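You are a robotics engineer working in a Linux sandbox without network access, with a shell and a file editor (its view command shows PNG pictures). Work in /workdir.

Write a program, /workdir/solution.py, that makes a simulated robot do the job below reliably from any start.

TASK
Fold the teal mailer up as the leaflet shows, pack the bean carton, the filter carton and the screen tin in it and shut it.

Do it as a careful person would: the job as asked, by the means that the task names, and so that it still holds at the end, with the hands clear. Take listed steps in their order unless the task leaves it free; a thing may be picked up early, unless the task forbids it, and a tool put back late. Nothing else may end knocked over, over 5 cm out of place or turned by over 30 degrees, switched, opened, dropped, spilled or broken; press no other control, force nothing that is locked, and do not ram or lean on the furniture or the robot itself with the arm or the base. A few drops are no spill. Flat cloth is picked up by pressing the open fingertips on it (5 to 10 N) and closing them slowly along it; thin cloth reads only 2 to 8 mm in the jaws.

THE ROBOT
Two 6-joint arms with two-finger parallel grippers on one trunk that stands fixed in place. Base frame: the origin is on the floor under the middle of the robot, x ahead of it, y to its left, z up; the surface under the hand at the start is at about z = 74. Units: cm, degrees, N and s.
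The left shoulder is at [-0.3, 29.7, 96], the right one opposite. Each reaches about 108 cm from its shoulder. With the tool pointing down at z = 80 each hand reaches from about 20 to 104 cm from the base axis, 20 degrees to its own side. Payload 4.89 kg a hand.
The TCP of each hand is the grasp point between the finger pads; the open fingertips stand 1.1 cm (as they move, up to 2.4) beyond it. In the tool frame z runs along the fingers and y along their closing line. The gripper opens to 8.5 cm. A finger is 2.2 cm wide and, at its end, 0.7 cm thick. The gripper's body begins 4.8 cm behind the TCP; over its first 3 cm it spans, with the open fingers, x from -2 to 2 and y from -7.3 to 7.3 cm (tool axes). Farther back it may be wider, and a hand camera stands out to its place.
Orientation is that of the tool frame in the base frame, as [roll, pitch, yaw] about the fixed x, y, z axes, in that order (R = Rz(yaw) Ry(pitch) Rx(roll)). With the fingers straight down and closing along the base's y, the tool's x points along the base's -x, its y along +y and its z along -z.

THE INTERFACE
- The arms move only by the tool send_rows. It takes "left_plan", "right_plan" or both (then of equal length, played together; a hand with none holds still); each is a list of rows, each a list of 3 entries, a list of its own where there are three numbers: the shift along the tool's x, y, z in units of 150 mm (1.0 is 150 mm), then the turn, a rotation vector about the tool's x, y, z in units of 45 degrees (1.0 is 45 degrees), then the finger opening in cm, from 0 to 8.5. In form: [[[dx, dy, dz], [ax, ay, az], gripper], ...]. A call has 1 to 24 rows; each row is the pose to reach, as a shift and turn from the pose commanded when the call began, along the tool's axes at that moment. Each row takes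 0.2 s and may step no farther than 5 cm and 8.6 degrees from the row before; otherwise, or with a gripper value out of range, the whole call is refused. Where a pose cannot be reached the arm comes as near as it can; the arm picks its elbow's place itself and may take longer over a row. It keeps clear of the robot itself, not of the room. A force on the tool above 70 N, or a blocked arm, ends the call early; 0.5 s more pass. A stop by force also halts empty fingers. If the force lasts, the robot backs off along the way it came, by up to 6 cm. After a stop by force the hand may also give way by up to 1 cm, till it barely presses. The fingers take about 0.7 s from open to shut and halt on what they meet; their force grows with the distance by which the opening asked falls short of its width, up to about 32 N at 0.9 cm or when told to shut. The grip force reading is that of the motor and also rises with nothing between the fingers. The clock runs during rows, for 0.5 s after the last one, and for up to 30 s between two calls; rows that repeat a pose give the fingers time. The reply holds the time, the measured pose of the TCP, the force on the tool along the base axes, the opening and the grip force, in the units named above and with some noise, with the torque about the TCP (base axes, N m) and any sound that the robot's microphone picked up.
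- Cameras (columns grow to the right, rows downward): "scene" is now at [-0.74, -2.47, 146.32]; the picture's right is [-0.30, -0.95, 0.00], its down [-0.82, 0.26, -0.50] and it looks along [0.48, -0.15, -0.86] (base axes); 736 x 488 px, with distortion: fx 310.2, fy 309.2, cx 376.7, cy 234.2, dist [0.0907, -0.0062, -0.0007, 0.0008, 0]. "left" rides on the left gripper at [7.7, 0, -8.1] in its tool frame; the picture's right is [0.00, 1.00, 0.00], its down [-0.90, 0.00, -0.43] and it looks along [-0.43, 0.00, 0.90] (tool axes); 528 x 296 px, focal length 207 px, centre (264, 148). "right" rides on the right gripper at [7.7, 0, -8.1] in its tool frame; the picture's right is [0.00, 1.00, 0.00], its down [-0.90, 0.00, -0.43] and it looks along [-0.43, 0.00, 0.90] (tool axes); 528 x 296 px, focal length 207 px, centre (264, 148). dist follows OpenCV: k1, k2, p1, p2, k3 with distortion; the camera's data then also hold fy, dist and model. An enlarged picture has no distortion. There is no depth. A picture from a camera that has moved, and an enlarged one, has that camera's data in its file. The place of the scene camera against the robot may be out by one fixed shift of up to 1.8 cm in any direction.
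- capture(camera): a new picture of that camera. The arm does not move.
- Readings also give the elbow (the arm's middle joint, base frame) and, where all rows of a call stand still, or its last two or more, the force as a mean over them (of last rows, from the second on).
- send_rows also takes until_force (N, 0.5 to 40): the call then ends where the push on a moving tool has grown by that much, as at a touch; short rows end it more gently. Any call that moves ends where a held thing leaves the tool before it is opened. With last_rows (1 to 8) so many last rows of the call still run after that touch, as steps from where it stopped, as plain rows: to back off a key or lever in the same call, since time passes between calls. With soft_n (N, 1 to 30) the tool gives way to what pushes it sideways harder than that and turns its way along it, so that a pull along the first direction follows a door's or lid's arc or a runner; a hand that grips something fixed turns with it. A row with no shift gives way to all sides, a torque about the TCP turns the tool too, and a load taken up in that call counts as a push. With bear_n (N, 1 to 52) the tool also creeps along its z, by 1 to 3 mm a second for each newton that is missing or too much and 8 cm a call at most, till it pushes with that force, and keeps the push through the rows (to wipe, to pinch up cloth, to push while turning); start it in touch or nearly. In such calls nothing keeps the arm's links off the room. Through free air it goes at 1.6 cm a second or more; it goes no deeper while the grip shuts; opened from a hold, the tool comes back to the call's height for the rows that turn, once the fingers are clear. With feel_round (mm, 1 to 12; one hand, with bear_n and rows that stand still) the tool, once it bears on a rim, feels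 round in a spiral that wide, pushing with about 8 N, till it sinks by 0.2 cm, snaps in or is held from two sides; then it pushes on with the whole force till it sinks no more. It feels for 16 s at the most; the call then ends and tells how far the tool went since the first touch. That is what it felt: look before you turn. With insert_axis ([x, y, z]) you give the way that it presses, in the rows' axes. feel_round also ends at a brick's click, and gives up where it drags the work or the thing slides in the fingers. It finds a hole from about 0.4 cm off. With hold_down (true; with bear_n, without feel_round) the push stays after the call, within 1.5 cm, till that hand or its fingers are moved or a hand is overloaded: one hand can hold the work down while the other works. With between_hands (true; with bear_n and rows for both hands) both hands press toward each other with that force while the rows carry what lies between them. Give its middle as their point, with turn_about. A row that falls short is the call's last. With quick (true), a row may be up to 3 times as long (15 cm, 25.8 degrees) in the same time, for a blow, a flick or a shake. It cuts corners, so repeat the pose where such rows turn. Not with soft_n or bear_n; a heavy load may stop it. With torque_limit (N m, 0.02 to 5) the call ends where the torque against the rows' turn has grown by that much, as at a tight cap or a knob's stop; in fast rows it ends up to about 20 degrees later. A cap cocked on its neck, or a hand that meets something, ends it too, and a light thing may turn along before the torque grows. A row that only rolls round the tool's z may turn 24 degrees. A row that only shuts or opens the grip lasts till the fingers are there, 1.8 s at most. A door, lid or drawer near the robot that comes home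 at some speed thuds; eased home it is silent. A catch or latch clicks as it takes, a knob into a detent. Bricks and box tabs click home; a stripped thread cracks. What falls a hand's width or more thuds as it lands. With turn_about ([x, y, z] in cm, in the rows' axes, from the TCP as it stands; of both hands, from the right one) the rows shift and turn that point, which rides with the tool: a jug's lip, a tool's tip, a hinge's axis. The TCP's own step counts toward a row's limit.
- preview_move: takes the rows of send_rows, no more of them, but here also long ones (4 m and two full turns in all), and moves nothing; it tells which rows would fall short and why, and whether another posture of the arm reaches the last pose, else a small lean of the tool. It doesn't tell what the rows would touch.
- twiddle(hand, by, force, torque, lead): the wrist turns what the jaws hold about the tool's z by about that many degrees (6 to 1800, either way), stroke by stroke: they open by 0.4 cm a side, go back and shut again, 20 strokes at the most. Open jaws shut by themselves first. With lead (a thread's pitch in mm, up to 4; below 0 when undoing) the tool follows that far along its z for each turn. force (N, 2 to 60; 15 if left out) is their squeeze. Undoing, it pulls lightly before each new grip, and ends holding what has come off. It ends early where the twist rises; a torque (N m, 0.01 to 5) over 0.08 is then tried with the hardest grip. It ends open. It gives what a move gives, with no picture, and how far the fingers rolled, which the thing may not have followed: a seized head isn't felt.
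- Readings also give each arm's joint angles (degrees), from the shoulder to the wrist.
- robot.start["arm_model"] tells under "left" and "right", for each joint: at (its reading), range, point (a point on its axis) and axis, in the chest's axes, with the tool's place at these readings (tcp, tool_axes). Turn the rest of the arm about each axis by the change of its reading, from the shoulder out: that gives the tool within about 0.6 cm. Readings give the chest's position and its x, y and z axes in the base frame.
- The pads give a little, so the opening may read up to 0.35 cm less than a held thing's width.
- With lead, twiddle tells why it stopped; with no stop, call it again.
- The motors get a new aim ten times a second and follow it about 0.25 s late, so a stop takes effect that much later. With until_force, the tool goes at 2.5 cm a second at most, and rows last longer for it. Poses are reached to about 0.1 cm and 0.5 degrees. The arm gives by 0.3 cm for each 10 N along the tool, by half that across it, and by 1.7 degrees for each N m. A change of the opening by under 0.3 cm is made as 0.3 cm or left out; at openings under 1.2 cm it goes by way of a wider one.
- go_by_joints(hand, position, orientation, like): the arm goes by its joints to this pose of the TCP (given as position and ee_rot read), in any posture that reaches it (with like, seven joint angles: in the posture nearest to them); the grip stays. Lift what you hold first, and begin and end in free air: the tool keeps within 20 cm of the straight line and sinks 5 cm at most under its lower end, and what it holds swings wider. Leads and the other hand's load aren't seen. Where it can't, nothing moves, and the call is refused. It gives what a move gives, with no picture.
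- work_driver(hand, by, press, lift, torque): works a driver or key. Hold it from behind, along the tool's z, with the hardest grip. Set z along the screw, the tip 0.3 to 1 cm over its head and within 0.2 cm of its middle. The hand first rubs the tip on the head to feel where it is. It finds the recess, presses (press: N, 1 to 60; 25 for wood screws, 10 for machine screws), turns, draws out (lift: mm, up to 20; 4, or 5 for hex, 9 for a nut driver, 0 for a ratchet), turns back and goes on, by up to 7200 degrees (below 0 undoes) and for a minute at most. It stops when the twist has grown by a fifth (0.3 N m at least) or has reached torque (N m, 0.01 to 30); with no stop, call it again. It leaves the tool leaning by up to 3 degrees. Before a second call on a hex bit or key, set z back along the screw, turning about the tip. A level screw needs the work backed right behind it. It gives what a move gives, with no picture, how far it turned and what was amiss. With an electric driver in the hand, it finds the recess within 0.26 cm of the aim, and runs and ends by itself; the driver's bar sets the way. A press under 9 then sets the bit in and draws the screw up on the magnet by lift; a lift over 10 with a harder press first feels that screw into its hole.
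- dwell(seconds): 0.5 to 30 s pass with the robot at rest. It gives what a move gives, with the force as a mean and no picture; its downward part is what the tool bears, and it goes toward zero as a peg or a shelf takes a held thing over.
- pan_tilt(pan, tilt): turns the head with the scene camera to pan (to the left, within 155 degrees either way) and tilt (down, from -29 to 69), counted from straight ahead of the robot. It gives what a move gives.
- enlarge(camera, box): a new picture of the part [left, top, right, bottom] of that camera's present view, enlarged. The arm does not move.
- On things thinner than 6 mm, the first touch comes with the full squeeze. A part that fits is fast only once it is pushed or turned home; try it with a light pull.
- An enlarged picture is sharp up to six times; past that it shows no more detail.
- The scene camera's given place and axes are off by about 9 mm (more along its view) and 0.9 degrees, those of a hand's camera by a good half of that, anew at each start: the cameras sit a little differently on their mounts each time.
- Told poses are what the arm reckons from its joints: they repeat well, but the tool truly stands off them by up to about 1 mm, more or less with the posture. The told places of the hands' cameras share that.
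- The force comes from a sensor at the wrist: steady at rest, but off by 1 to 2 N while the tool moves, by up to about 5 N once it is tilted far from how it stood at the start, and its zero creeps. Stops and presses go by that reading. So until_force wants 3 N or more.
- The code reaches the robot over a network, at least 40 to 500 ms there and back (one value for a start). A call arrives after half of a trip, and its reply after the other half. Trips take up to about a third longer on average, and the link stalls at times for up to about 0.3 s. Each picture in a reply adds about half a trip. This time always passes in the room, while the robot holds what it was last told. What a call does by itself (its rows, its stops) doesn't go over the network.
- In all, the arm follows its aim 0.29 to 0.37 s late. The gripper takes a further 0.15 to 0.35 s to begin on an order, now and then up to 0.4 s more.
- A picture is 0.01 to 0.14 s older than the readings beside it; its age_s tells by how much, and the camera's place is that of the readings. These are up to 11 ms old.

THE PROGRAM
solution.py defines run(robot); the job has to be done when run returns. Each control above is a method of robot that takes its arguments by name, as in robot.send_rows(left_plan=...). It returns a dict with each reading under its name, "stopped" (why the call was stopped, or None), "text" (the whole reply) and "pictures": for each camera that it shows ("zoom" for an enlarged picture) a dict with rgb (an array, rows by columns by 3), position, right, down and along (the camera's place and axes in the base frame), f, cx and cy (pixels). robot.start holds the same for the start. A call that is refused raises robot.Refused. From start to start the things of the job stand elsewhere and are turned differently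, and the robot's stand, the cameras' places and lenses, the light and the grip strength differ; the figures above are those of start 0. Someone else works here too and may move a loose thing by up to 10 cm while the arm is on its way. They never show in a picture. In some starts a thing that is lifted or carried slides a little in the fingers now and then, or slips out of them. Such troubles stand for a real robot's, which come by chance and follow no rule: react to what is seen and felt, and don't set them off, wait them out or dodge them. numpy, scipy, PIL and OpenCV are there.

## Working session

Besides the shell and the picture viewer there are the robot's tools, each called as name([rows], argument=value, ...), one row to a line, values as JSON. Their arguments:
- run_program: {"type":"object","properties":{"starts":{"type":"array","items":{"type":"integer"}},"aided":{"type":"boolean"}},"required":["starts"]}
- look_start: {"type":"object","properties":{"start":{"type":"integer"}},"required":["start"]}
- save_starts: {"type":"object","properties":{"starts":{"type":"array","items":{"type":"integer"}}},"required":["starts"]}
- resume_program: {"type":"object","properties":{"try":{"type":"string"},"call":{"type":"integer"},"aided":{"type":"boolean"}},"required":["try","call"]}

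Start 0 reads:
time: 0.0
left_position: [56.04, 1.07, 100.37]
left_ee_rot: [180.0, 0.0, 180.0]
left_wrist_force: [0.0, 0.0, 0.0]
left_wrist_torque: [0.0, 0.0, 0.0]
left_finger_gap: 8.5
left_gripper_force: 0.0
left_joint angles: [27.3, 21.6, 0.0, 84.7, 106.2, 90.0, 27.4]
left_elbow: [19.51, 34.21, 135.5]
right_position: [49.9, -46.95, 100.87]
right_ee_rot: [180.0, -0.1, -179.9]
right_wrist_force: [0.0, 0.0, 0.0]
right_wrist_torque: [0.0, 0.0, 0.0]
right_finger_gap: 8.5
right_gripper_force: 0.1
right_joint angles: [-24.1, -6.5, 0.0, 116.0, 109.5, 90.1, -24.1]
right_elbow: [1.89, -39.4, 138.22]
chest position: [-0.0, 0.02, 96.01]
chest axes: [[1.0, 0.0004, 0.0], [-0.0004, 1.0, 0.0], [0.0, 0.0, 1.0]]
head pan, tilt: [-17.4, 59.8]
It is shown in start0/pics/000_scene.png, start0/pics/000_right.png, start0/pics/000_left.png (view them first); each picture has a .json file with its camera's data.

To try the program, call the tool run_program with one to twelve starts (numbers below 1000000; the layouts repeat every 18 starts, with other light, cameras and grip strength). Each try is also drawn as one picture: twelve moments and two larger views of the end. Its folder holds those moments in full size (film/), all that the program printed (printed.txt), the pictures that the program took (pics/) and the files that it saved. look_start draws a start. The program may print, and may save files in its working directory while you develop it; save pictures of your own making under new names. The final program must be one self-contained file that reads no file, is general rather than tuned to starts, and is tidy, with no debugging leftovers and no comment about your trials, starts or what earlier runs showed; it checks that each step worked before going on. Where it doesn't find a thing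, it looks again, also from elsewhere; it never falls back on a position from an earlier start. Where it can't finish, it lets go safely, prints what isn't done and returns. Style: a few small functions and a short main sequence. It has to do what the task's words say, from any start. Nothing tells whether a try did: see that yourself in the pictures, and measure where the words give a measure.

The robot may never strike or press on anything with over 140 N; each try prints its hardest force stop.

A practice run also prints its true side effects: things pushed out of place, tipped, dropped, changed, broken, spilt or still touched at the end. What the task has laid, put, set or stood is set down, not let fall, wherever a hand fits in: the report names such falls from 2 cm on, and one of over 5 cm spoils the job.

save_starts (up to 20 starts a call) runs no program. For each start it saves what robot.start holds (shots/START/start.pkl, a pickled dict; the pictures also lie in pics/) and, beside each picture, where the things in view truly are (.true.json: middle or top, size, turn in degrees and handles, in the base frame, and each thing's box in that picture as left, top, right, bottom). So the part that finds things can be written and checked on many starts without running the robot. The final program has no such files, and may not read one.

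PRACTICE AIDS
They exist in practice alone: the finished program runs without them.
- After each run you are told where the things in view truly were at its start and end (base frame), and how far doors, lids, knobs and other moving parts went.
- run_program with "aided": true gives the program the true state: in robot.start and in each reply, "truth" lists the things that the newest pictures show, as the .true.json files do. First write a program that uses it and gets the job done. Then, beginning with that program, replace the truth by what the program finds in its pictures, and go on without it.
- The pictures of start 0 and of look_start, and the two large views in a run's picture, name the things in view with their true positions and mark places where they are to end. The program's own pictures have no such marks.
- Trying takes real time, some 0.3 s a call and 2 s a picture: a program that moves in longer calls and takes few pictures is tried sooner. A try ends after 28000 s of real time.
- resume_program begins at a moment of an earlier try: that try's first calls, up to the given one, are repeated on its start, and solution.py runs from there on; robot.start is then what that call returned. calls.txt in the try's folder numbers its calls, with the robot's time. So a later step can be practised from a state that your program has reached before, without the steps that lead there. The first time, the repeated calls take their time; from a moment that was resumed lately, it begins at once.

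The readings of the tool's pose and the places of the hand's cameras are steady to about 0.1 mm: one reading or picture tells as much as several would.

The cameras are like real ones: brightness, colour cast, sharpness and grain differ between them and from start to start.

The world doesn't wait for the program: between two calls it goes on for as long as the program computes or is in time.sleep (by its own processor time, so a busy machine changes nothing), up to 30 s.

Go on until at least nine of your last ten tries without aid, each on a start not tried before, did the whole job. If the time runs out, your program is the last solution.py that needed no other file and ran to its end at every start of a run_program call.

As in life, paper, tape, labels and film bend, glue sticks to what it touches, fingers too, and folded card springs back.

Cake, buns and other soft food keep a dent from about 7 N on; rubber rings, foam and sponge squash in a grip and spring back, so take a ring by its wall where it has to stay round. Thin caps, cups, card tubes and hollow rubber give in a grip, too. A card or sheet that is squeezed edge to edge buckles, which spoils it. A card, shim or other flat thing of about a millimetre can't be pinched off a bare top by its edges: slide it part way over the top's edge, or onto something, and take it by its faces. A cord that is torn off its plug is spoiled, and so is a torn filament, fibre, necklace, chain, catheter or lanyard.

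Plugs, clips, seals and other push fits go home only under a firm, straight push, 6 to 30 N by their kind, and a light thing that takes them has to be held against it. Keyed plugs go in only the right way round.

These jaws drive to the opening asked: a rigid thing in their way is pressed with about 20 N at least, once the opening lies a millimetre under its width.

```bash
cd /workdir; ls -laR . | head -50; cat start0/pics/*.json; nproc; free -g; python3 -c "import cv2, scipy, numpy; print(cv2.__version__, scipy.__version__, numpy.__version__)"
```

```text
.:
total 16
drwxr-xr-x  4 agent agent 4096 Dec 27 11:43 .
drwxr-xr-x 22 root  root  4096 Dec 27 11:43 ..
drwxr-xr-x  2 agent agent 4096 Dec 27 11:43 pics
drwxr-xr-x  3 agent agent 4096 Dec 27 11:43 start0

./pics:
total 8
drwxr-xr-x 2 agent agent 4096 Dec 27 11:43 .
drwxr-xr-x 4 agent agent 4096 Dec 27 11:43 ..

./start0:
total 12
drwxr-xr-x 3 agent agent 4096 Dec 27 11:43 .
drwxr-xr-x 4 agent agent 4096 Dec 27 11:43 ..
drwxr-xr-x 2 agent agent 4096 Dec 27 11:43 pics

./start0/pics:
total 1020
drwxr-xr-x 2 agent agent   4096 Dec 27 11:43 .
drwxr-xr-x 3 agent agent   4096 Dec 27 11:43 ..
-rw-r--r-- 1 agent agent    194 Jan  1  1970 000_left.json
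-rw-r--r-- 1 agent agent 225961 Jan  1  1970 000_left.png
-rw-r--r-- 1 agent agent    194 Jan  1  1970 000_right.json
-rw-r--r-- 1 agent agent 260902 Jan  1  1970 000_right.png
-rw-r--r-- 1 agent agent    274 Jan  1  1970 000_scene.json
-rw-r--r-- 1 agent agent 532304 Jan  1  1970 000_scene.png
{"position": [48.33, 1.04, 108.48], "right": [-0.0011, 1.0, -0.0018], "down": [0.9026, 0.0017, 0.4305], "along": [0.4305, -0.0012, -0.9026], "f": 206.6, "cx": 264.0, "cy": 148.0, "age_s": 0.044}{"position": [42.3, -47.03, 109.18], "right": [-0.0015, 1.0, -0.0015], "down": [0.9034, 0.002, 0.4289], "along": [0.4289, -0.0007, -0.9034], "f": 206.6, "cx": 264.0, "cy": 148.0, "age_s": 0.042}{"position": [-0.74, -2.47, 146.32], "right": [-0.2986, -0.9544, 0.0], "down": [-0.8246, 0.258, -0.5034], "along": [0.4805, -0.1503, -0.864], "f": 310.2, "cx": 376.7, "cy": 234.2, "fy": 309.2, "dist": [0.0907, -0.0062, -0.0007, 0.0008, 0], "model": "radial", "age_s": 0.038}2
               total        used        free      shared  buff/cache   available
Mem:               3           0           3           0           0           3
Swap:              0           0           0
4.12.0 1.16.1 2.3.5
```

View /workdir/start0/pics/000_scene.png

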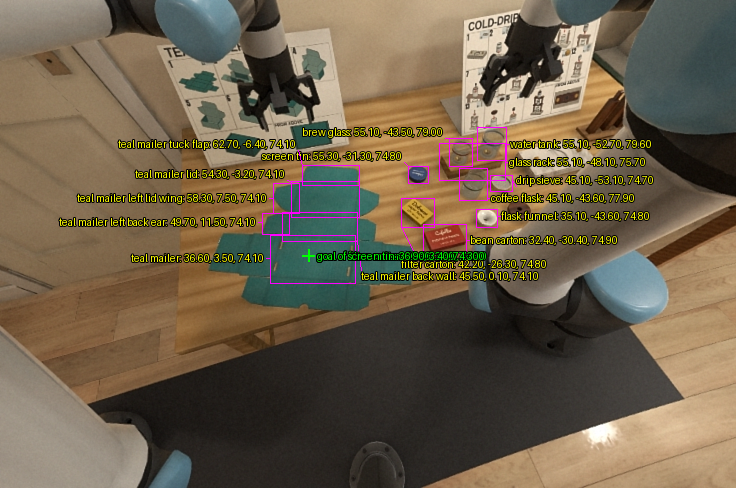

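View /workdir/start0/pics/000_right.png

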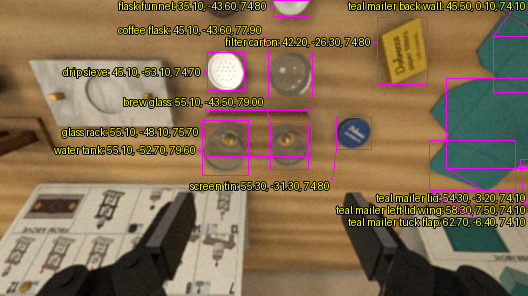

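View /workdir/start0/pics/000_left.png

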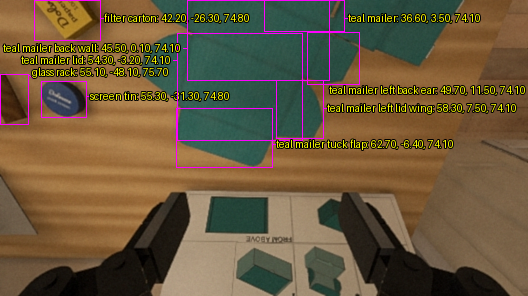

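save_starts(starts=[0,1,2,3,4,5,6,7,8,9,10,11,12,13,14,15,16,17])

```text
shots/0: start.pkl, pics/000_scene.true.json, pics/000_right.true.json, pics/000_left.true.json
shots/1: start.pkl, pics/000_scene.true.json, pics/000_right.true.json, pics/000_left.true.json
shots/2: start.pkl, pics/000_scene.true.json, pics/000_right.true.json, pics/000_left.true.json
shots/3: start.pkl, pics/000_scene.true.json, pics/000_right.true.json, pics/000_left.true.json
shots/4: start.pkl, pics/000_scene.true.json, pics/000_right.true.json, pics/000_left.true.json
shots/5: start.pkl, pics/000_scene.true.json, pics/000_right.true.json, pics/000_left.true.json
shots/6: start.pkl, pics/000_scene.true.json, pics/000_right.true.json, pics/000_left.true.json
shots/7: start.pkl, pics/000_scene.true.json, pics/000_right.true.json, pics/000_left.true.json
shots/8: start.pkl, pics/000_scene.true.json, pics/000_right.true.json, pics/000_left.true.json
shots/9: start.pkl, pics/000_scene.true.json, pics/000_right.true.json, pics/000_left.true.json
shots/10: start.pkl, pics/000_scene.true.json, pics/000_right.true.json, pics/000_left.true.json
shots/11: start.pkl, pics/000_scene.true.json, pics/000_right.true.json, pics/000_left.true.json
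shots/12: start.pkl, pics/000_scene.true.json, pics/000_right.true.json, pics/000_left.true.json
shots/13: start.pkl, pics/000_scene.true.json, pics/000_right.true.json, pics/000_left.true.json
shots/14: start.pkl, pics/000_scene.true.json, pics/000_right.true.json, pics/000_left.true.json
shots/15: start.pkl, pics/000_scene.true.json, pics/000_right.true.json, pics/000_left.true.json
shots/16: start.pkl, pics/000_scene.true.json, pics/000_right.true.json, pics/000_left.true.json
shots/17: start.pkl, pics/000_scene.true.json, pics/000_right.true.json, pics/000_left.true.json
```

```bash
cd /workdir; ls shots/0/pics; cat shots/0/pics/000_scene.true.json; echo; python3 -c "
import pickle
d=pickle.load(open('shots/0/start.pkl','rb'))
for k,v in d.items():
    if k!='pictures': print(k, ':', v)
print({k:list(v.keys()) for k,v in d['pictures'].items()})
"
```

```text
000_left.json
000_left.png
000_left.true.json
000_right.json
000_right.png
000_right.true.json
000_scene.json
000_scene.png
000_scene.true.json
{"time_s": 0.0, "things": [{"name": "teal mailer", "centre": [36.6, 3.5, 74.1], "size": [19.6, 11.8, 0.3], "yaw": -111.0, "tilt": 0, "foot_top_z": [74.0, 74.3], "box": [270, 235, 355, 283]}, {"name": "bean carton", "centre": [32.4, -30.4, 74.9], "size": [9.5, 5.5, 1.9], "yaw": -91.0, "tilt": 0, "foot_top_z": [74.0, 75.9], "box": [423, 224, 466, 253]}, {"name": "teal mailer inside", "top": [36.9, 3.4, 74.3], "size": [15.2, 9.1], "yaw": -111.0}, {"name": "filter carton", "centre": [42.2, -26.3, 74.8], "size": [7.5, 5.2, 1.7], "yaw": -153.0, "tilt": 0, "foot_top_z": [74.0, 75.7], "box": [401, 198, 434, 227]}, {"name": "screen tin", "centre": [55.3, -31.3, 74.8], "size": [5.6, 5.6, 1.7], "yaw": 59.0, "tilt": 0, "foot_top_z": [74.0, 75.7], "box": [408, 166, 428, 183]}, {"name":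 "water tank", "centre": [55.1, -52.7, 79.6], "size": [5.8, 5.8, 9.6], "yaw": -90.0, "tilt": 0, "foot_top_z": [74.8, 84.4], "box": [477, 127, 506, 160]}, {"name": "brew glass", "centre": [55.1, -43.5, 79.0], "size": [5.2, 5.2, 8.4], "yaw": -90.0, "tilt": 0, "foot_top_z": [74.8, 83.2], "box": [449, 138, 472, 166]}, {"name": "coffee flask", "centre": [45.1, -43.6, 77.9], "size": [5.8, 5.8, 7.8], "yaw": -90.0, "tilt": 0, "foot_top_z": [74.0, 81.8], "box": [459, 168, 487, 200]}, {"name": "glass rack", "centre": [55.1, -48.1, 75.7], "size": [16.8, 7.2, 3.4], "yaw": -90.0, "tilt": 0, "foot_top_z": [74.0, 77.4], "box": [439, 143, 505, 180]}, {"name": "teal mailer lid", "centre": [54.3, -3.2, 74.1], "moves": "turns", "axis": [-0.35, -0.94, 0.0], "pivot": [48.9, -1.2, 74.1], "now": -0.0, "shut_open": [90.0, 0.0], "box": [291, 181, 359, 217]}, {"name": "teal mailer left lid wing", "centre": [58.3, 7.5, 74.1], "handles": [[60.4, 9.8, 74.1]], "moves": "turns", "axis": [0.94, -0.35, 0.0], "pivot": [57.2, 5.0, 74.1], "now": 0.0, "shut_open": [90.0, 0.0], "box": [273, 183, 299, 213]}, {"name": "drip sieve", "centre": [45.1, -53.1, 74.7], "size": [5.5, 5.5, 1.5], "yaw": -90.0, "tilt": 0, "foot_top_z": [74.0, 75.5], "box": [490, 175, 512, 191]}, {"name": "teal mailer tuck flap", "centre": [62.7, -6.4, 74.1], "handles": [[65.1, -7.3, 74.1]], "moves": "turns", "axis": [-0.35, -0.94, 0.0], "pivot": [59.6, -5.2, 74.1], "now": -0.0, "shut_open": [90.0, 0.0], "box": [302, 165, 359, 185]}, {"name": "teal mailer back wall", "centre": [45.5, 0.1, 74.1], "moves": "turns", "axis": [-0.35, -0.94, 0.0], "pivot": [42.1, 1.4, 74.1], "now": -0.0, "shut_open": [90.0, 0.0], "box": [282, 212, 357, 241]}, {"name": "teal mailer left back ear", "centre": [49.7, 11.5, 74.1], "handles": [[50.0, 13.6, 74.1]], "moves":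 "turns", "axis": [0.94, -0.35, 0.0], "pivot": [48.9, 9.0, 74.1], "now": 0.0, "shut_open": [90.0, 0.0], "box": [262, 213, 289, 234]}, {"name": "flask funnel", "centre": [35.1, -43.6, 74.8], "size": [5.2, 5.2, 1.7], "yaw": -90.0, "tilt": 0, "foot_top_z": [74.0, 75.7], "box": [476, 209, 497, 227]}]}
stopped : None
text : time: 0.0
left_position: [56.04, 1.07, 100.37]
left_ee_rot: [180.0, 0.0, 180.0]
left_wrist_force: [0.0, 0.0, 0.0]
left_wrist_torque: [0.0, 0.0, 0.0]
left_finger_gap: 8.5
left_gripper_force: 0.0
left_joint angles: [27.3, 21.6, 0.0, 84.7, 106.2, 90.0, 27.4]
left_elbow: [19.51, 34.21, 135.5]
right_position: [49.9, -46.95, 100.87]
right_ee_rot: [180.0, -0.1, -179.9]
right_wrist_force: [0.0, 0.0, 0.0]
right_wrist_torque: [0.0, 0.0, 0.0]
right_finger_gap: 8.5
right_gripper_force: 0.1
right_joint angles: [-24.1, -6.5, 0.0, 116.0, 109.5, 90.1, -24.1]
right_elbow: [1.89, -39.4, 138.22]
chest position: [-0.0, 0.02, 96.01]
chest axes: [[1.0, 0.0004, 0.0], [-0.0004, 1.0, 0.0], [0.0, 0.0, 1.0]]
head pan, tilt: [-17.4, 59.8]
time : 0.0
left_position : [56.04, 1.07, 100.37]
left_ee_rot : [180.0, 0.0, 180.0]
left_wrist_force : [0.0, 0.0, 0.0]
left_wrist_torque : [0.0, 0.0, 0.0]
left_finger_gap : 8.5
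left_gripper_force : 0.0
left_joint angles : [27.3, 21.6, 0.0, 84.7, 106.2, 90.0, 27.4]
left_elbow : [19.51, 34.21, 135.5]
right_position : [49.9, -46.95, 100.87]
right_ee_rot : [180.0, -0.1, -179.9]
right_wrist_force : [0.0, 0.0, 0.0]
right_wrist_torque : [0.0, 0.0, 0.0]
right_finger_gap : 8.5
right_gripper_force : 0.1
right_joint angles : [-24.1, -6.5, 0.0, 116.0, 109.5, 90.1, -24.1]
right_elbow : [1.89, -39.4, 138.22]
chest position : [-0.0, 0.02, 96.01]
chest axes : [[1.0, 0.0004, 0.0], [-0.0004, 1.0, 0.0], [0.0, 0.0, 1.0]]
head pan, tilt : [-17.4, 59.8]
arm_model : {'left': {'at': [27.35, 21.56, 0.0, 84.67, 106.25, 89.99, 27.36], 'range': [[-170.0, 170.0], [-95.0, 112.0], [0.0, 0.0], [2.0, 164.0], [-66.0, 273.0], [-170.0, 170.0], [-175.0, 175.0]], 'point': [[6.0, 42.0, 0.0], [-0.34, 29.74, 0.0], [-0.34, 29.74, 0.0], [19.55, 34.2, 39.53], [52.98, 16.91, 28.57], [47.15, 5.63, 28.57], [56.03, 1.04, 18.57]], 'axis': [[0.0, 0.0, -1.0], [0.4594, 0.8882, 0.0], [0.0, 0.0, 0.0], [0.4594, 0.8882, 0.0], [-0.4594, -0.8882, 0.0], [0.8882, -0.4594, 0.0003], [-0.0002, 0.0002, 1.0]], 'slides': [False, False, False, False, False, False, False], 'tcp': [56.04, 1.03, 4.37], 'tool_axes': [[-1.0, -0.0003, -0.0002], [-0.0003, 1.0, -0.0002], [0.0002, -0.0002, -1.0]]}, 'right': {'at': [-24.07, -6.47, 0.0, 116.04, 109.48, 90.05, -24.11], 'range': [[-170.0, 170.0], [-95.0, 112.0], [0.0, 0.0], [2.0, 164.0], [-66.0, 273.0], [-170.0, 170.0], [-175.0, 175.0]], 'point': [[6.0, -42.0, 0.0], [11.63, -29.4, 0.0], [11.63, -29.4, 0.0], [1.92, -39.41, 42.23], [35.64, -54.47, 29.1], [40.82, -42.88, 29.1], [49.93, -46.96, 19.08]], 'axis': [[0.0, 0.0, 1.0], [0.4079, 0.913, 0.0], [0.0, 0.0, 0.0], [0.4079, 0.913, 0.0], [-0.4079, -0.913, 0.0], [-0.913, 0.4079, 0.0016], [-0.0019, -0.0002, -1.0]], 'slides': [False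, False, False, False, False, False, False], 'tcp': [49.9, -46.96, 4.88], 'tool_axes': [[-1.0, -0.0007, 0.0019], [-0.0007, 1.0, -0.0002], [-0.0019, -0.0002, -1.0]]}}
{'scene': ['position', 'right', 'down', 'along', 'f', 'cx', 'cy', 'fy', 'dist', 'model', 'age_s', 'rgb'], 'right': ['position', 'right', 'down', 'along', 'f', 'cx', 'cy', 'age_s', 'rgb'], 'left': ['position', 'right', 'down', 'along', 'f', 'cx', 'cy', 'age_s', 'rgb']}
```

```bash
cd /workdir; python3 -c "
import json,pickle
for s in range(18):
    t=json.load(open(f'shots/{s}/pics/000_scene.true.json'))['things']
    d=pickle.load(open(f'shots/{s}/start.pkl','rb'))
    print('---',s,d['left_position'],d['right_position'],d['head pan, tilt'],d['chest position'])
    for th in t:
        if th['name'] in ('teal mailer','bean carton','filter carton','screen tin','teal mailer inside'):
            print('   ',th['name'],th.get('centre',th.get('top')),th['size'],th['yaw'])
    print('    others:',[th['name'] for th in t if th['name'] not in ('teal mailer','bean carton','filter carton','screen tin','teal mailer inside')])
"
python3 -c "
from PIL import Image
ims=[Image.open(f'/workdir/shots/{s}/pics/000_scene.png') for s in range(18)]
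for k in range(3):
    W=Image.new('RGB',(736*2,488*3))
    for i in range(6):
        W.paste(ims[k*6+i],((i%2)*736,(i//2)*488))
    W.save(f'/tmp/m{k}.png')
"
```

```text
--- 0 [56.04, 1.07, 100.37] [49.9, -46.95, 100.87] [-17.4, 59.8] [-0.0, 0.02, 96.01]
    teal mailer [36.6, 3.5, 74.1] [19.6, 11.8, 0.3] -111.0
    bean carton [32.4, -30.4, 74.9] [9.5, 5.5, 1.9] -91.0
    teal mailer inside [36.9, 3.4, 74.3] [15.2, 9.1] -111.0
    filter carton [42.2, -26.3, 74.8] [7.5, 5.2, 1.7] -153.0
    screen tin [55.3, -31.3, 74.8] [5.6, 5.6, 1.7] 59.0
    others: ['water tank', 'brew glass', 'coffee flask', 'glass rack', 'teal mailer lid', 'teal mailer left lid wing', 'drip sieve', 'teal mailer tuck flap', 'teal mailer back wall', 'teal mailer left back ear', 'flask funnel']
--- 1 [56.05, -0.6, 102.89] [53.52, -40.72, 103.96] [-21.7, 55.7] [0.01, -0.0, 95.99]
    teal mailer [45.8, -4.3, 74.1] [19.6, 11.8, 0.3] -73.0
    bean carton [39.9, -33.8, 74.9] [9.5, 5.5, 1.9] -136.0
    teal mailer inside [46.2, -4.2, 74.3] [15.2, 9.1] -73.0
    filter carton [60.3, -33.5, 74.8] [7.5, 5.2, 1.7] 137.0
    screen tin [67.5, -22.3, 74.8] [5.6, 5.6, 1.7] 66.0
    others: ['coffee flask', 'brew glass', 'teal mailer back wall', 'water tank', 'teal mailer lid', 'flask funnel', 'teal mailer left back ear', 'glass rack', 'teal mailer right back ear', 'teal mailer left lid wing', 'drip sieve']
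--- 2 [58.95, 22.34, 105.58] [55.92, -23.72, 105.23] [-3.7, 60.3] [-0.0, -0.0, 96.0]
    teal mailer [34.7, 18.6, 74.1] [19.6, 11.8, 0.3] -75.0
    bean carton [39.2, -23.6, 74.9] [9.5, 5.5, 1.9] 177.0
    teal mailer inside [35.1, 18.7, 74.3] [15.2, 9.1] -75.0
    filter carton [53.9, -15.2, 74.8] [7.5, 5.2, 1.7] 84.0
    screen tin [39.6, -15.6, 74.8] [5.6, 5.6, 1.7] -104.0
    others: ['brew glass', 'coffee flask', 'teal mailer tuck flap', 'water tank', 'teal mailer lid', 'glass rack', 'mailer leaflet', 'teal mailer right lid wing', 'teal mailer back wall', 'teal mailer left lid wing', 'teal mailer right back ear']
--- 3 [57.45, 21.06, 105.76] [67.36, -19.35, 104.06] [-0.6, 51.1] [0.0, -0.02, 96.01]
    teal mailer [53.8, 15.4, 74.1] [19.6, 11.8, 0.3] -69.0
    bean carton [47.4, -15.2, 74.9] [9.5, 5.5, 1.9] 57.0
    teal mailer inside [54.1, 15.6, 74.3] [15.2, 9.1] -69.0
    filter carton [66.7, -15.6, 74.8] [7.5, 5.2, 1.7] -120.0
    screen tin [73.6, 0.4, 74.8] [5.6, 5.6, 1.7] 102.0
    others: ['brew glass', 'coffee flask', 'water tank', 'glass rack', 'teal mailer back wall', 'teal mailer left back ear', 'teal mailer left outer wall', 'teal mailer right inner wall', 'teal mailer lid', 'teal mailer left wall top', 'teal mailer left lid wing']
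--- 4 [51.2, 37.45, 108.0] [64.26, -7.34, 97.95] [21.9, 61.2] [-0.0, 0.0, 96.0]
    teal mailer [34.3, 27.3, 74.1] [19.6, 11.8, 0.3] -115.0
    bean carton [40.9, -12.6, 74.9] [9.5, 5.5, 1.9] -8.0
    teal mailer inside [34.7, 27.2, 74.3] [15.2, 9.1] -115.0
    filter carton [58.6, 0.2, 74.8] [7.5, 5.2, 1.7] 89.0
    screen tin [45.8, -2.4, 74.8] [5.6, 5.6, 1.7] -130.0
    others: ['brew glass', 'teal mailer tuck flap', 'teal mailer right lid wing', 'teal mailer left back ear', 'mailer leaflet', 'teal mailer left lid wing', 'teal mailer left wall top', 'teal mailer left outer wall', 'teal mailer left inner wall', 'glass rack', 'teal mailer back wall']
--- 5 [53.14, 17.99, 105.08] [60.77, -29.13, 105.72] [-7.6, 50.8] [-0.0, 0.01, 96.0]
    teal mailer [56.6, 9.1, 74.1] [19.6, 11.8, 0.3] -64.0
    bean carton [43.6, -14.4, 74.9] [9.5, 5.5, 1.9] 15.0
    teal mailer inside [57.0, 9.3, 74.3] [15.2, 9.1] -64.0
    filter carton [54.2, -24.0, 74.8] [7.5, 5.2, 1.7] -99.0
    screen tin [78.5, -19.7, 74.8] [5.6, 5.6, 1.7] -76.0
    others: ['brew glass', 'coffee flask', 'teal mailer left outer wall', 'teal mailer left wall top', 'teal mailer left back ear', 'teal mailer left front ear', 'teal mailer left inner wall', 'water tank', 'teal mailer back wall', 'teal mailer front wall', 'flask funnel']
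--- 6 [54.38, 13.6, 104.12] [60.05, -29.71, 105.79] [-13.7, 58.4] [-0.01, 0.02, 96.01]
    teal mailer [45.7, 12.1, 74.1] [19.6, 11.8, 0.3] -103.0
    bean carton [38.2, -25.0, 74.9] [9.5, 5.5, 1.9] -144.0
    teal mailer inside [46.1, 12.0, 74.3] [15.2, 9.1] -103.0
    filter carton [56.9, -13.8, 74.8] [7.5, 5.2, 1.7] -25.0
    screen tin [51.8, -31.6, 74.8] [5.6, 5.6, 1.7] 41.0
    others: ['brew glass', 'teal mailer back wall', 'teal mailer left back ear', 'teal mailer lid', 'teal mailer left outer wall', 'teal mailer left lid wing', 'coffee flask', 'teal mailer right back ear', 'teal mailer left wall top', 'water tank', 'teal mailer front wall']
--- 7 [64.52, 36.94, 107.23] [55.14, -10.16, 104.93] [1.7, 58.5] [-0.0, -0.02, 96.0]
    teal mailer [38.2, 20.2, 74.1] [19.6, 11.8, 0.3] -83.0
    bean carton [40.9, -14.2, 74.9] [9.5, 5.5, 1.9] 86.0
    teal mailer inside [38.6, 20.3, 74.3] [15.2, 9.1] -83.0
    filter carton [51.4, -10.6, 74.8] [7.5, 5.2, 1.7] 126.0
    screen tin [55.3, 4.6, 74.8] [5.6, 5.6, 1.7] -23.0
    others: ['brew glass', 'coffee flask', 'mailer leaflet', 'water tank', 'glass rack', 'teal mailer left lid wing', 'teal mailer right inner wall', 'teal mailer tuck flap', 'teal mailer right wall top', 'teal mailer lid', 'teal mailer right back ear']
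--- 8 [61.64, 25.09, 98.26] [72.31, -31.53, 97.18] [3.2, 52.9] [0.02, 0.01, 96.02]
    teal mailer [43.9, 18.3, 74.1] [19.6, 11.8, 0.3] -86.0
    bean carton [43.5, -20.1, 74.9] [9.5, 5.5, 1.9] -97.0
    teal mailer inside [44.3, 18.4, 74.3] [15.2, 9.1] -86.0
    filter carton [73.5, -4.6, 74.8] [7.5, 5.2, 1.7] 121.0
    screen tin [61.2, -12.9, 74.8] [5.6, 5.6, 1.7] 45.0
    others: ['brew glass', 'water tank', 'glass rack', 'teal mailer lid', 'teal mailer left lid wing', 'teal mailer back wall', 'teal mailer left back ear', 'coffee flask', 'teal mailer tuck flap', 'teal mailer right lid wing', 'drip sieve']
--- 9 [53.78, 15.74, 105.45] [64.02, -32.77, 101.21] [1.0, 60.6] [-0.0, -0.01, 96.01]
    teal mailer [37.0, 11.6, 74.1] [19.6, 11.8, 0.3] -82.0
    bean carton [50.0, -21.1, 74.9] [9.5, 5.5, 1.9] 169.0
    teal mailer inside [37.4, 11.7, 74.3] [15.2, 9.1] -82.0
    filter carton [47.6, -30.1, 74.8] [7.5, 5.2, 1.7] 164.0
    screen tin [34.4, -24.4, 74.8] [5.6, 5.6, 1.7] -154.0
    others: ['brew glass', 'water tank', 'glass rack', 'coffee flask', 'teal mailer lid', 'teal mailer back wall', 'teal mailer left lid wing', 'teal mailer tuck flap', 'drip sieve', 'teal mailer left back ear', 'teal mailer right lid wing']
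--- 10 [59.31, 8.74, 99.91] [56.48, -32.04, 102.49] [-5.7, 53.9] [0.01, 0.0, 96.01]
    teal mailer [45.3, 8.1, 74.1] [19.6, 11.8, 0.3] -72.0
    bean carton [39.1, -22.9, 74.9] [9.5, 5.5, 1.9] -86.0
    teal mailer inside [45.7, 8.2, 74.3] [15.2, 9.1] -72.0
    filter carton [71.4, -19.1, 74.8] [7.5, 5.2, 1.7] -48.0
    screen tin [49.2, -32.4, 74.8] [5.6, 5.6, 1.7] -113.0
    others: ['teal mailer back wall', 'teal mailer lid', 'teal mailer right back ear', 'teal mailer right lid wing', 'brew glass', 'coffee flask', 'teal mailer tuck flap', 'teal mailer left lid wing', 'teal mailer left back ear', 'teal mailer right outer wall', 'water tank']
--- 11 [48.87, 35.42, 103.24] [58.61, -17.18, 103.38] [11.0, 53.3] [-0.0, 0.0, 96.01]
    teal mailer [53.9, 26.1, 74.1] [19.6, 11.8, 0.3] -78.0
    bean carton [53.7, -15.3, 74.9] [9.5, 5.5, 1.9] 171.0
    teal mailer inside [54.3, 26.2, 74.3] [15.2, 9.1] -78.0
    filter carton [46.0, -0.9, 74.8] [7.5, 5.2, 1.7] -81.0
    screen tin [70.7, 4.3, 74.8] [5.6, 5.6, 1.7] 17.0
    others: ['coffee flask', 'brew glass', 'teal mailer left outer wall', 'teal mailer left front ear', 'teal mailer left wall top', 'teal mailer left inner wall', 'teal mailer front wall', 'teal mailer left back ear', 'flask funnel', 'teal mailer back wall', 'water tank']
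--- 12 [62.03, 7.86, 103.13] [58.19, -36.83, 106.25] [-3.5, 54.5] [-0.01, -0.0, 95.99]
    teal mailer [52.1, 4.2, 74.1] [19.6, 11.8, 0.3] -87.0
    bean carton [39.0, -19.2, 74.9] [9.5, 5.5, 1.9] -98.0
    teal mailer inside [52.5, 4.2, 74.3] [15.2, 9.1] -87.0
    filter carton [69.1, -28.7, 74.8] [7.5, 5.2, 1.7] -165.0
    screen tin [54.0, -29.8, 74.8] [5.6, 5.6, 1.7] -68.0
    others: ['brew glass', 'teal mailer back wall', 'coffee flask', 'water tank', 'teal mailer left back ear', 'teal mailer lid', 'teal mailer left lid wing', 'glass rack', 'teal mailer left outer wall', 'teal mailer right back ear', 'teal mailer right lid wing']
--- 13 [48.67, 39.42, 98.56] [64.18, -7.78, 99.42] [3.6, 57.7] [0.01, 0.01, 96.0]
    teal mailer [41.1, 25.8, 74.1] [19.6, 11.8, 0.3] -106.0
    bean carton [58.8, -1.3, 74.9] [9.5, 5.5, 1.9] -161.0
    teal mailer inside [41.5, 25.6, 74.3] [15.2, 9.1] -106.0
    filter carton [36.6, -8.8, 74.8] [7.5, 5.2, 1.7] 124.0
    screen tin [50.0, -13.3, 74.8] [5.6, 5.6, 1.7] 146.0
    others: ['teal mailer left outer wall', 'teal mailer left wall top', 'teal mailer left back ear', 'teal mailer left inner wall', 'teal mailer left front ear', 'teal mailer left lid wing', 'teal mailer back wall', 'brew glass', 'teal mailer front wall', 'teal mailer right lid wing', 'teal mailer lid']
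--- 14 [63.38, 24.47, 99.53] [57.81, -37.34, 102.6] [-1.0, 53.5] [-0.01, 0.0, 96.01]
    teal mailer [45.3, 11.8, 74.1] [19.6, 11.8, 0.3] -85.0
    bean carton [70.0, -27.3, 74.9] [9.5, 5.5, 1.9] 141.0
    teal mailer inside [45.7, 11.9, 74.3] [15.2, 9.1] -85.0
    filter carton [58.4, -16.4, 74.8] [7.5, 5.2, 1.7] 18.0
    screen tin [48.2, -20.7, 74.8] [5.6, 5.6, 1.7] 115.0
    others: ['brew glass', 'teal mailer left lid wing', 'coffee flask', 'water tank', 'teal mailer left back ear', 'teal mailer lid', 'glass rack', 'teal mailer tuck flap', 'teal mailer back wall', 'drip sieve', 'flask funnel']
--- 15 [64.56, 17.07, 105.24] [57.58, -33.59, 104.24] [-0.4, 61.6] [-0.0, 0.01, 96.01]
    teal mailer [43.0, 11.9, 74.1] [19.6, 11.8, 0.3] -100.0
    bean carton [31.2, -23.3, 74.9] [9.5, 5.5, 1.9] 104.0
    teal mailer inside [43.4, 11.9, 74.3] [15.2, 9.1] -100.0
    filter carton [51.3, -15.5, 74.8] [7.5, 5.2, 1.7] 10.0
    screen tin [28.6, -9.3, 74.8] [5.6, 5.6, 1.7] 140.0
    others: ['brew glass', 'water tank', 'mailer leaflet', 'glass rack', 'coffee flask', 'teal mailer left lid wing', 'teal mailer lid', 'teal mailer left back ear', 'teal mailer tuck flap', 'teal mailer back wall', 'drip sieve']
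--- 16 [61.15, 38.1, 103.39] [61.84, -7.47, 102.38] [11.7, 56.7] [0.01, -0.02, 96.0]
    teal mailer [40.8, 27.4, 74.1] [19.6, 11.8, 0.3] -87.0
    bean carton [45.9, -11.8, 74.9] [9.5, 5.5, 1.9] 1.0
    teal mailer inside [41.2, 27.4, 74.3] [15.2, 9.1] -87.0
    filter carton [55.1, -2.0, 74.8] [7.5, 5.2, 1.7] -93.0
    screen tin [59.0, -12.3, 74.8] [5.6, 5.6, 1.7] -34.0
    others: ['teal mailer left lid wing', 'teal mailer lid', 'teal mailer left back ear', 'teal mailer tuck flap', 'brew glass', 'teal mailer back wall', 'mailer leaflet', 'teal mailer right lid wing', 'teal mailer left outer wall', 'teal mailer left wall top', 'coffee flask']
--- 17 [65.37, 10.47, 98.8] [58.18, -51.16, 106.06] [-29.2, 59.7] [-0.0, -0.0, 96.0]
    teal mailer [42.7, 2.4, 74.1] [19.6, 11.8, 0.3] -82.0
    bean carton [39.8, -30.2, 74.9] [9.5, 5.5, 1.9] -132.0
    teal mailer inside [43.1, 2.4, 74.3] [15.2, 9.1] -82.0
    filter carton [58.1, -16.6, 74.8] [7.5, 5.2, 1.7] -171.0
    screen tin [62.2, -28.8, 74.8] [5.6, 5.6, 1.7] -39.0
    others: ['teal mailer tuck flap', 'teal mailer lid', 'teal mailer left lid wing', 'water tank', 'mailer leaflet', 'brew glass', 'teal mailer back wall', 'teal mailer left back ear', 'teal mailer right lid wing', 'glass rack', 'coffee flask']
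```

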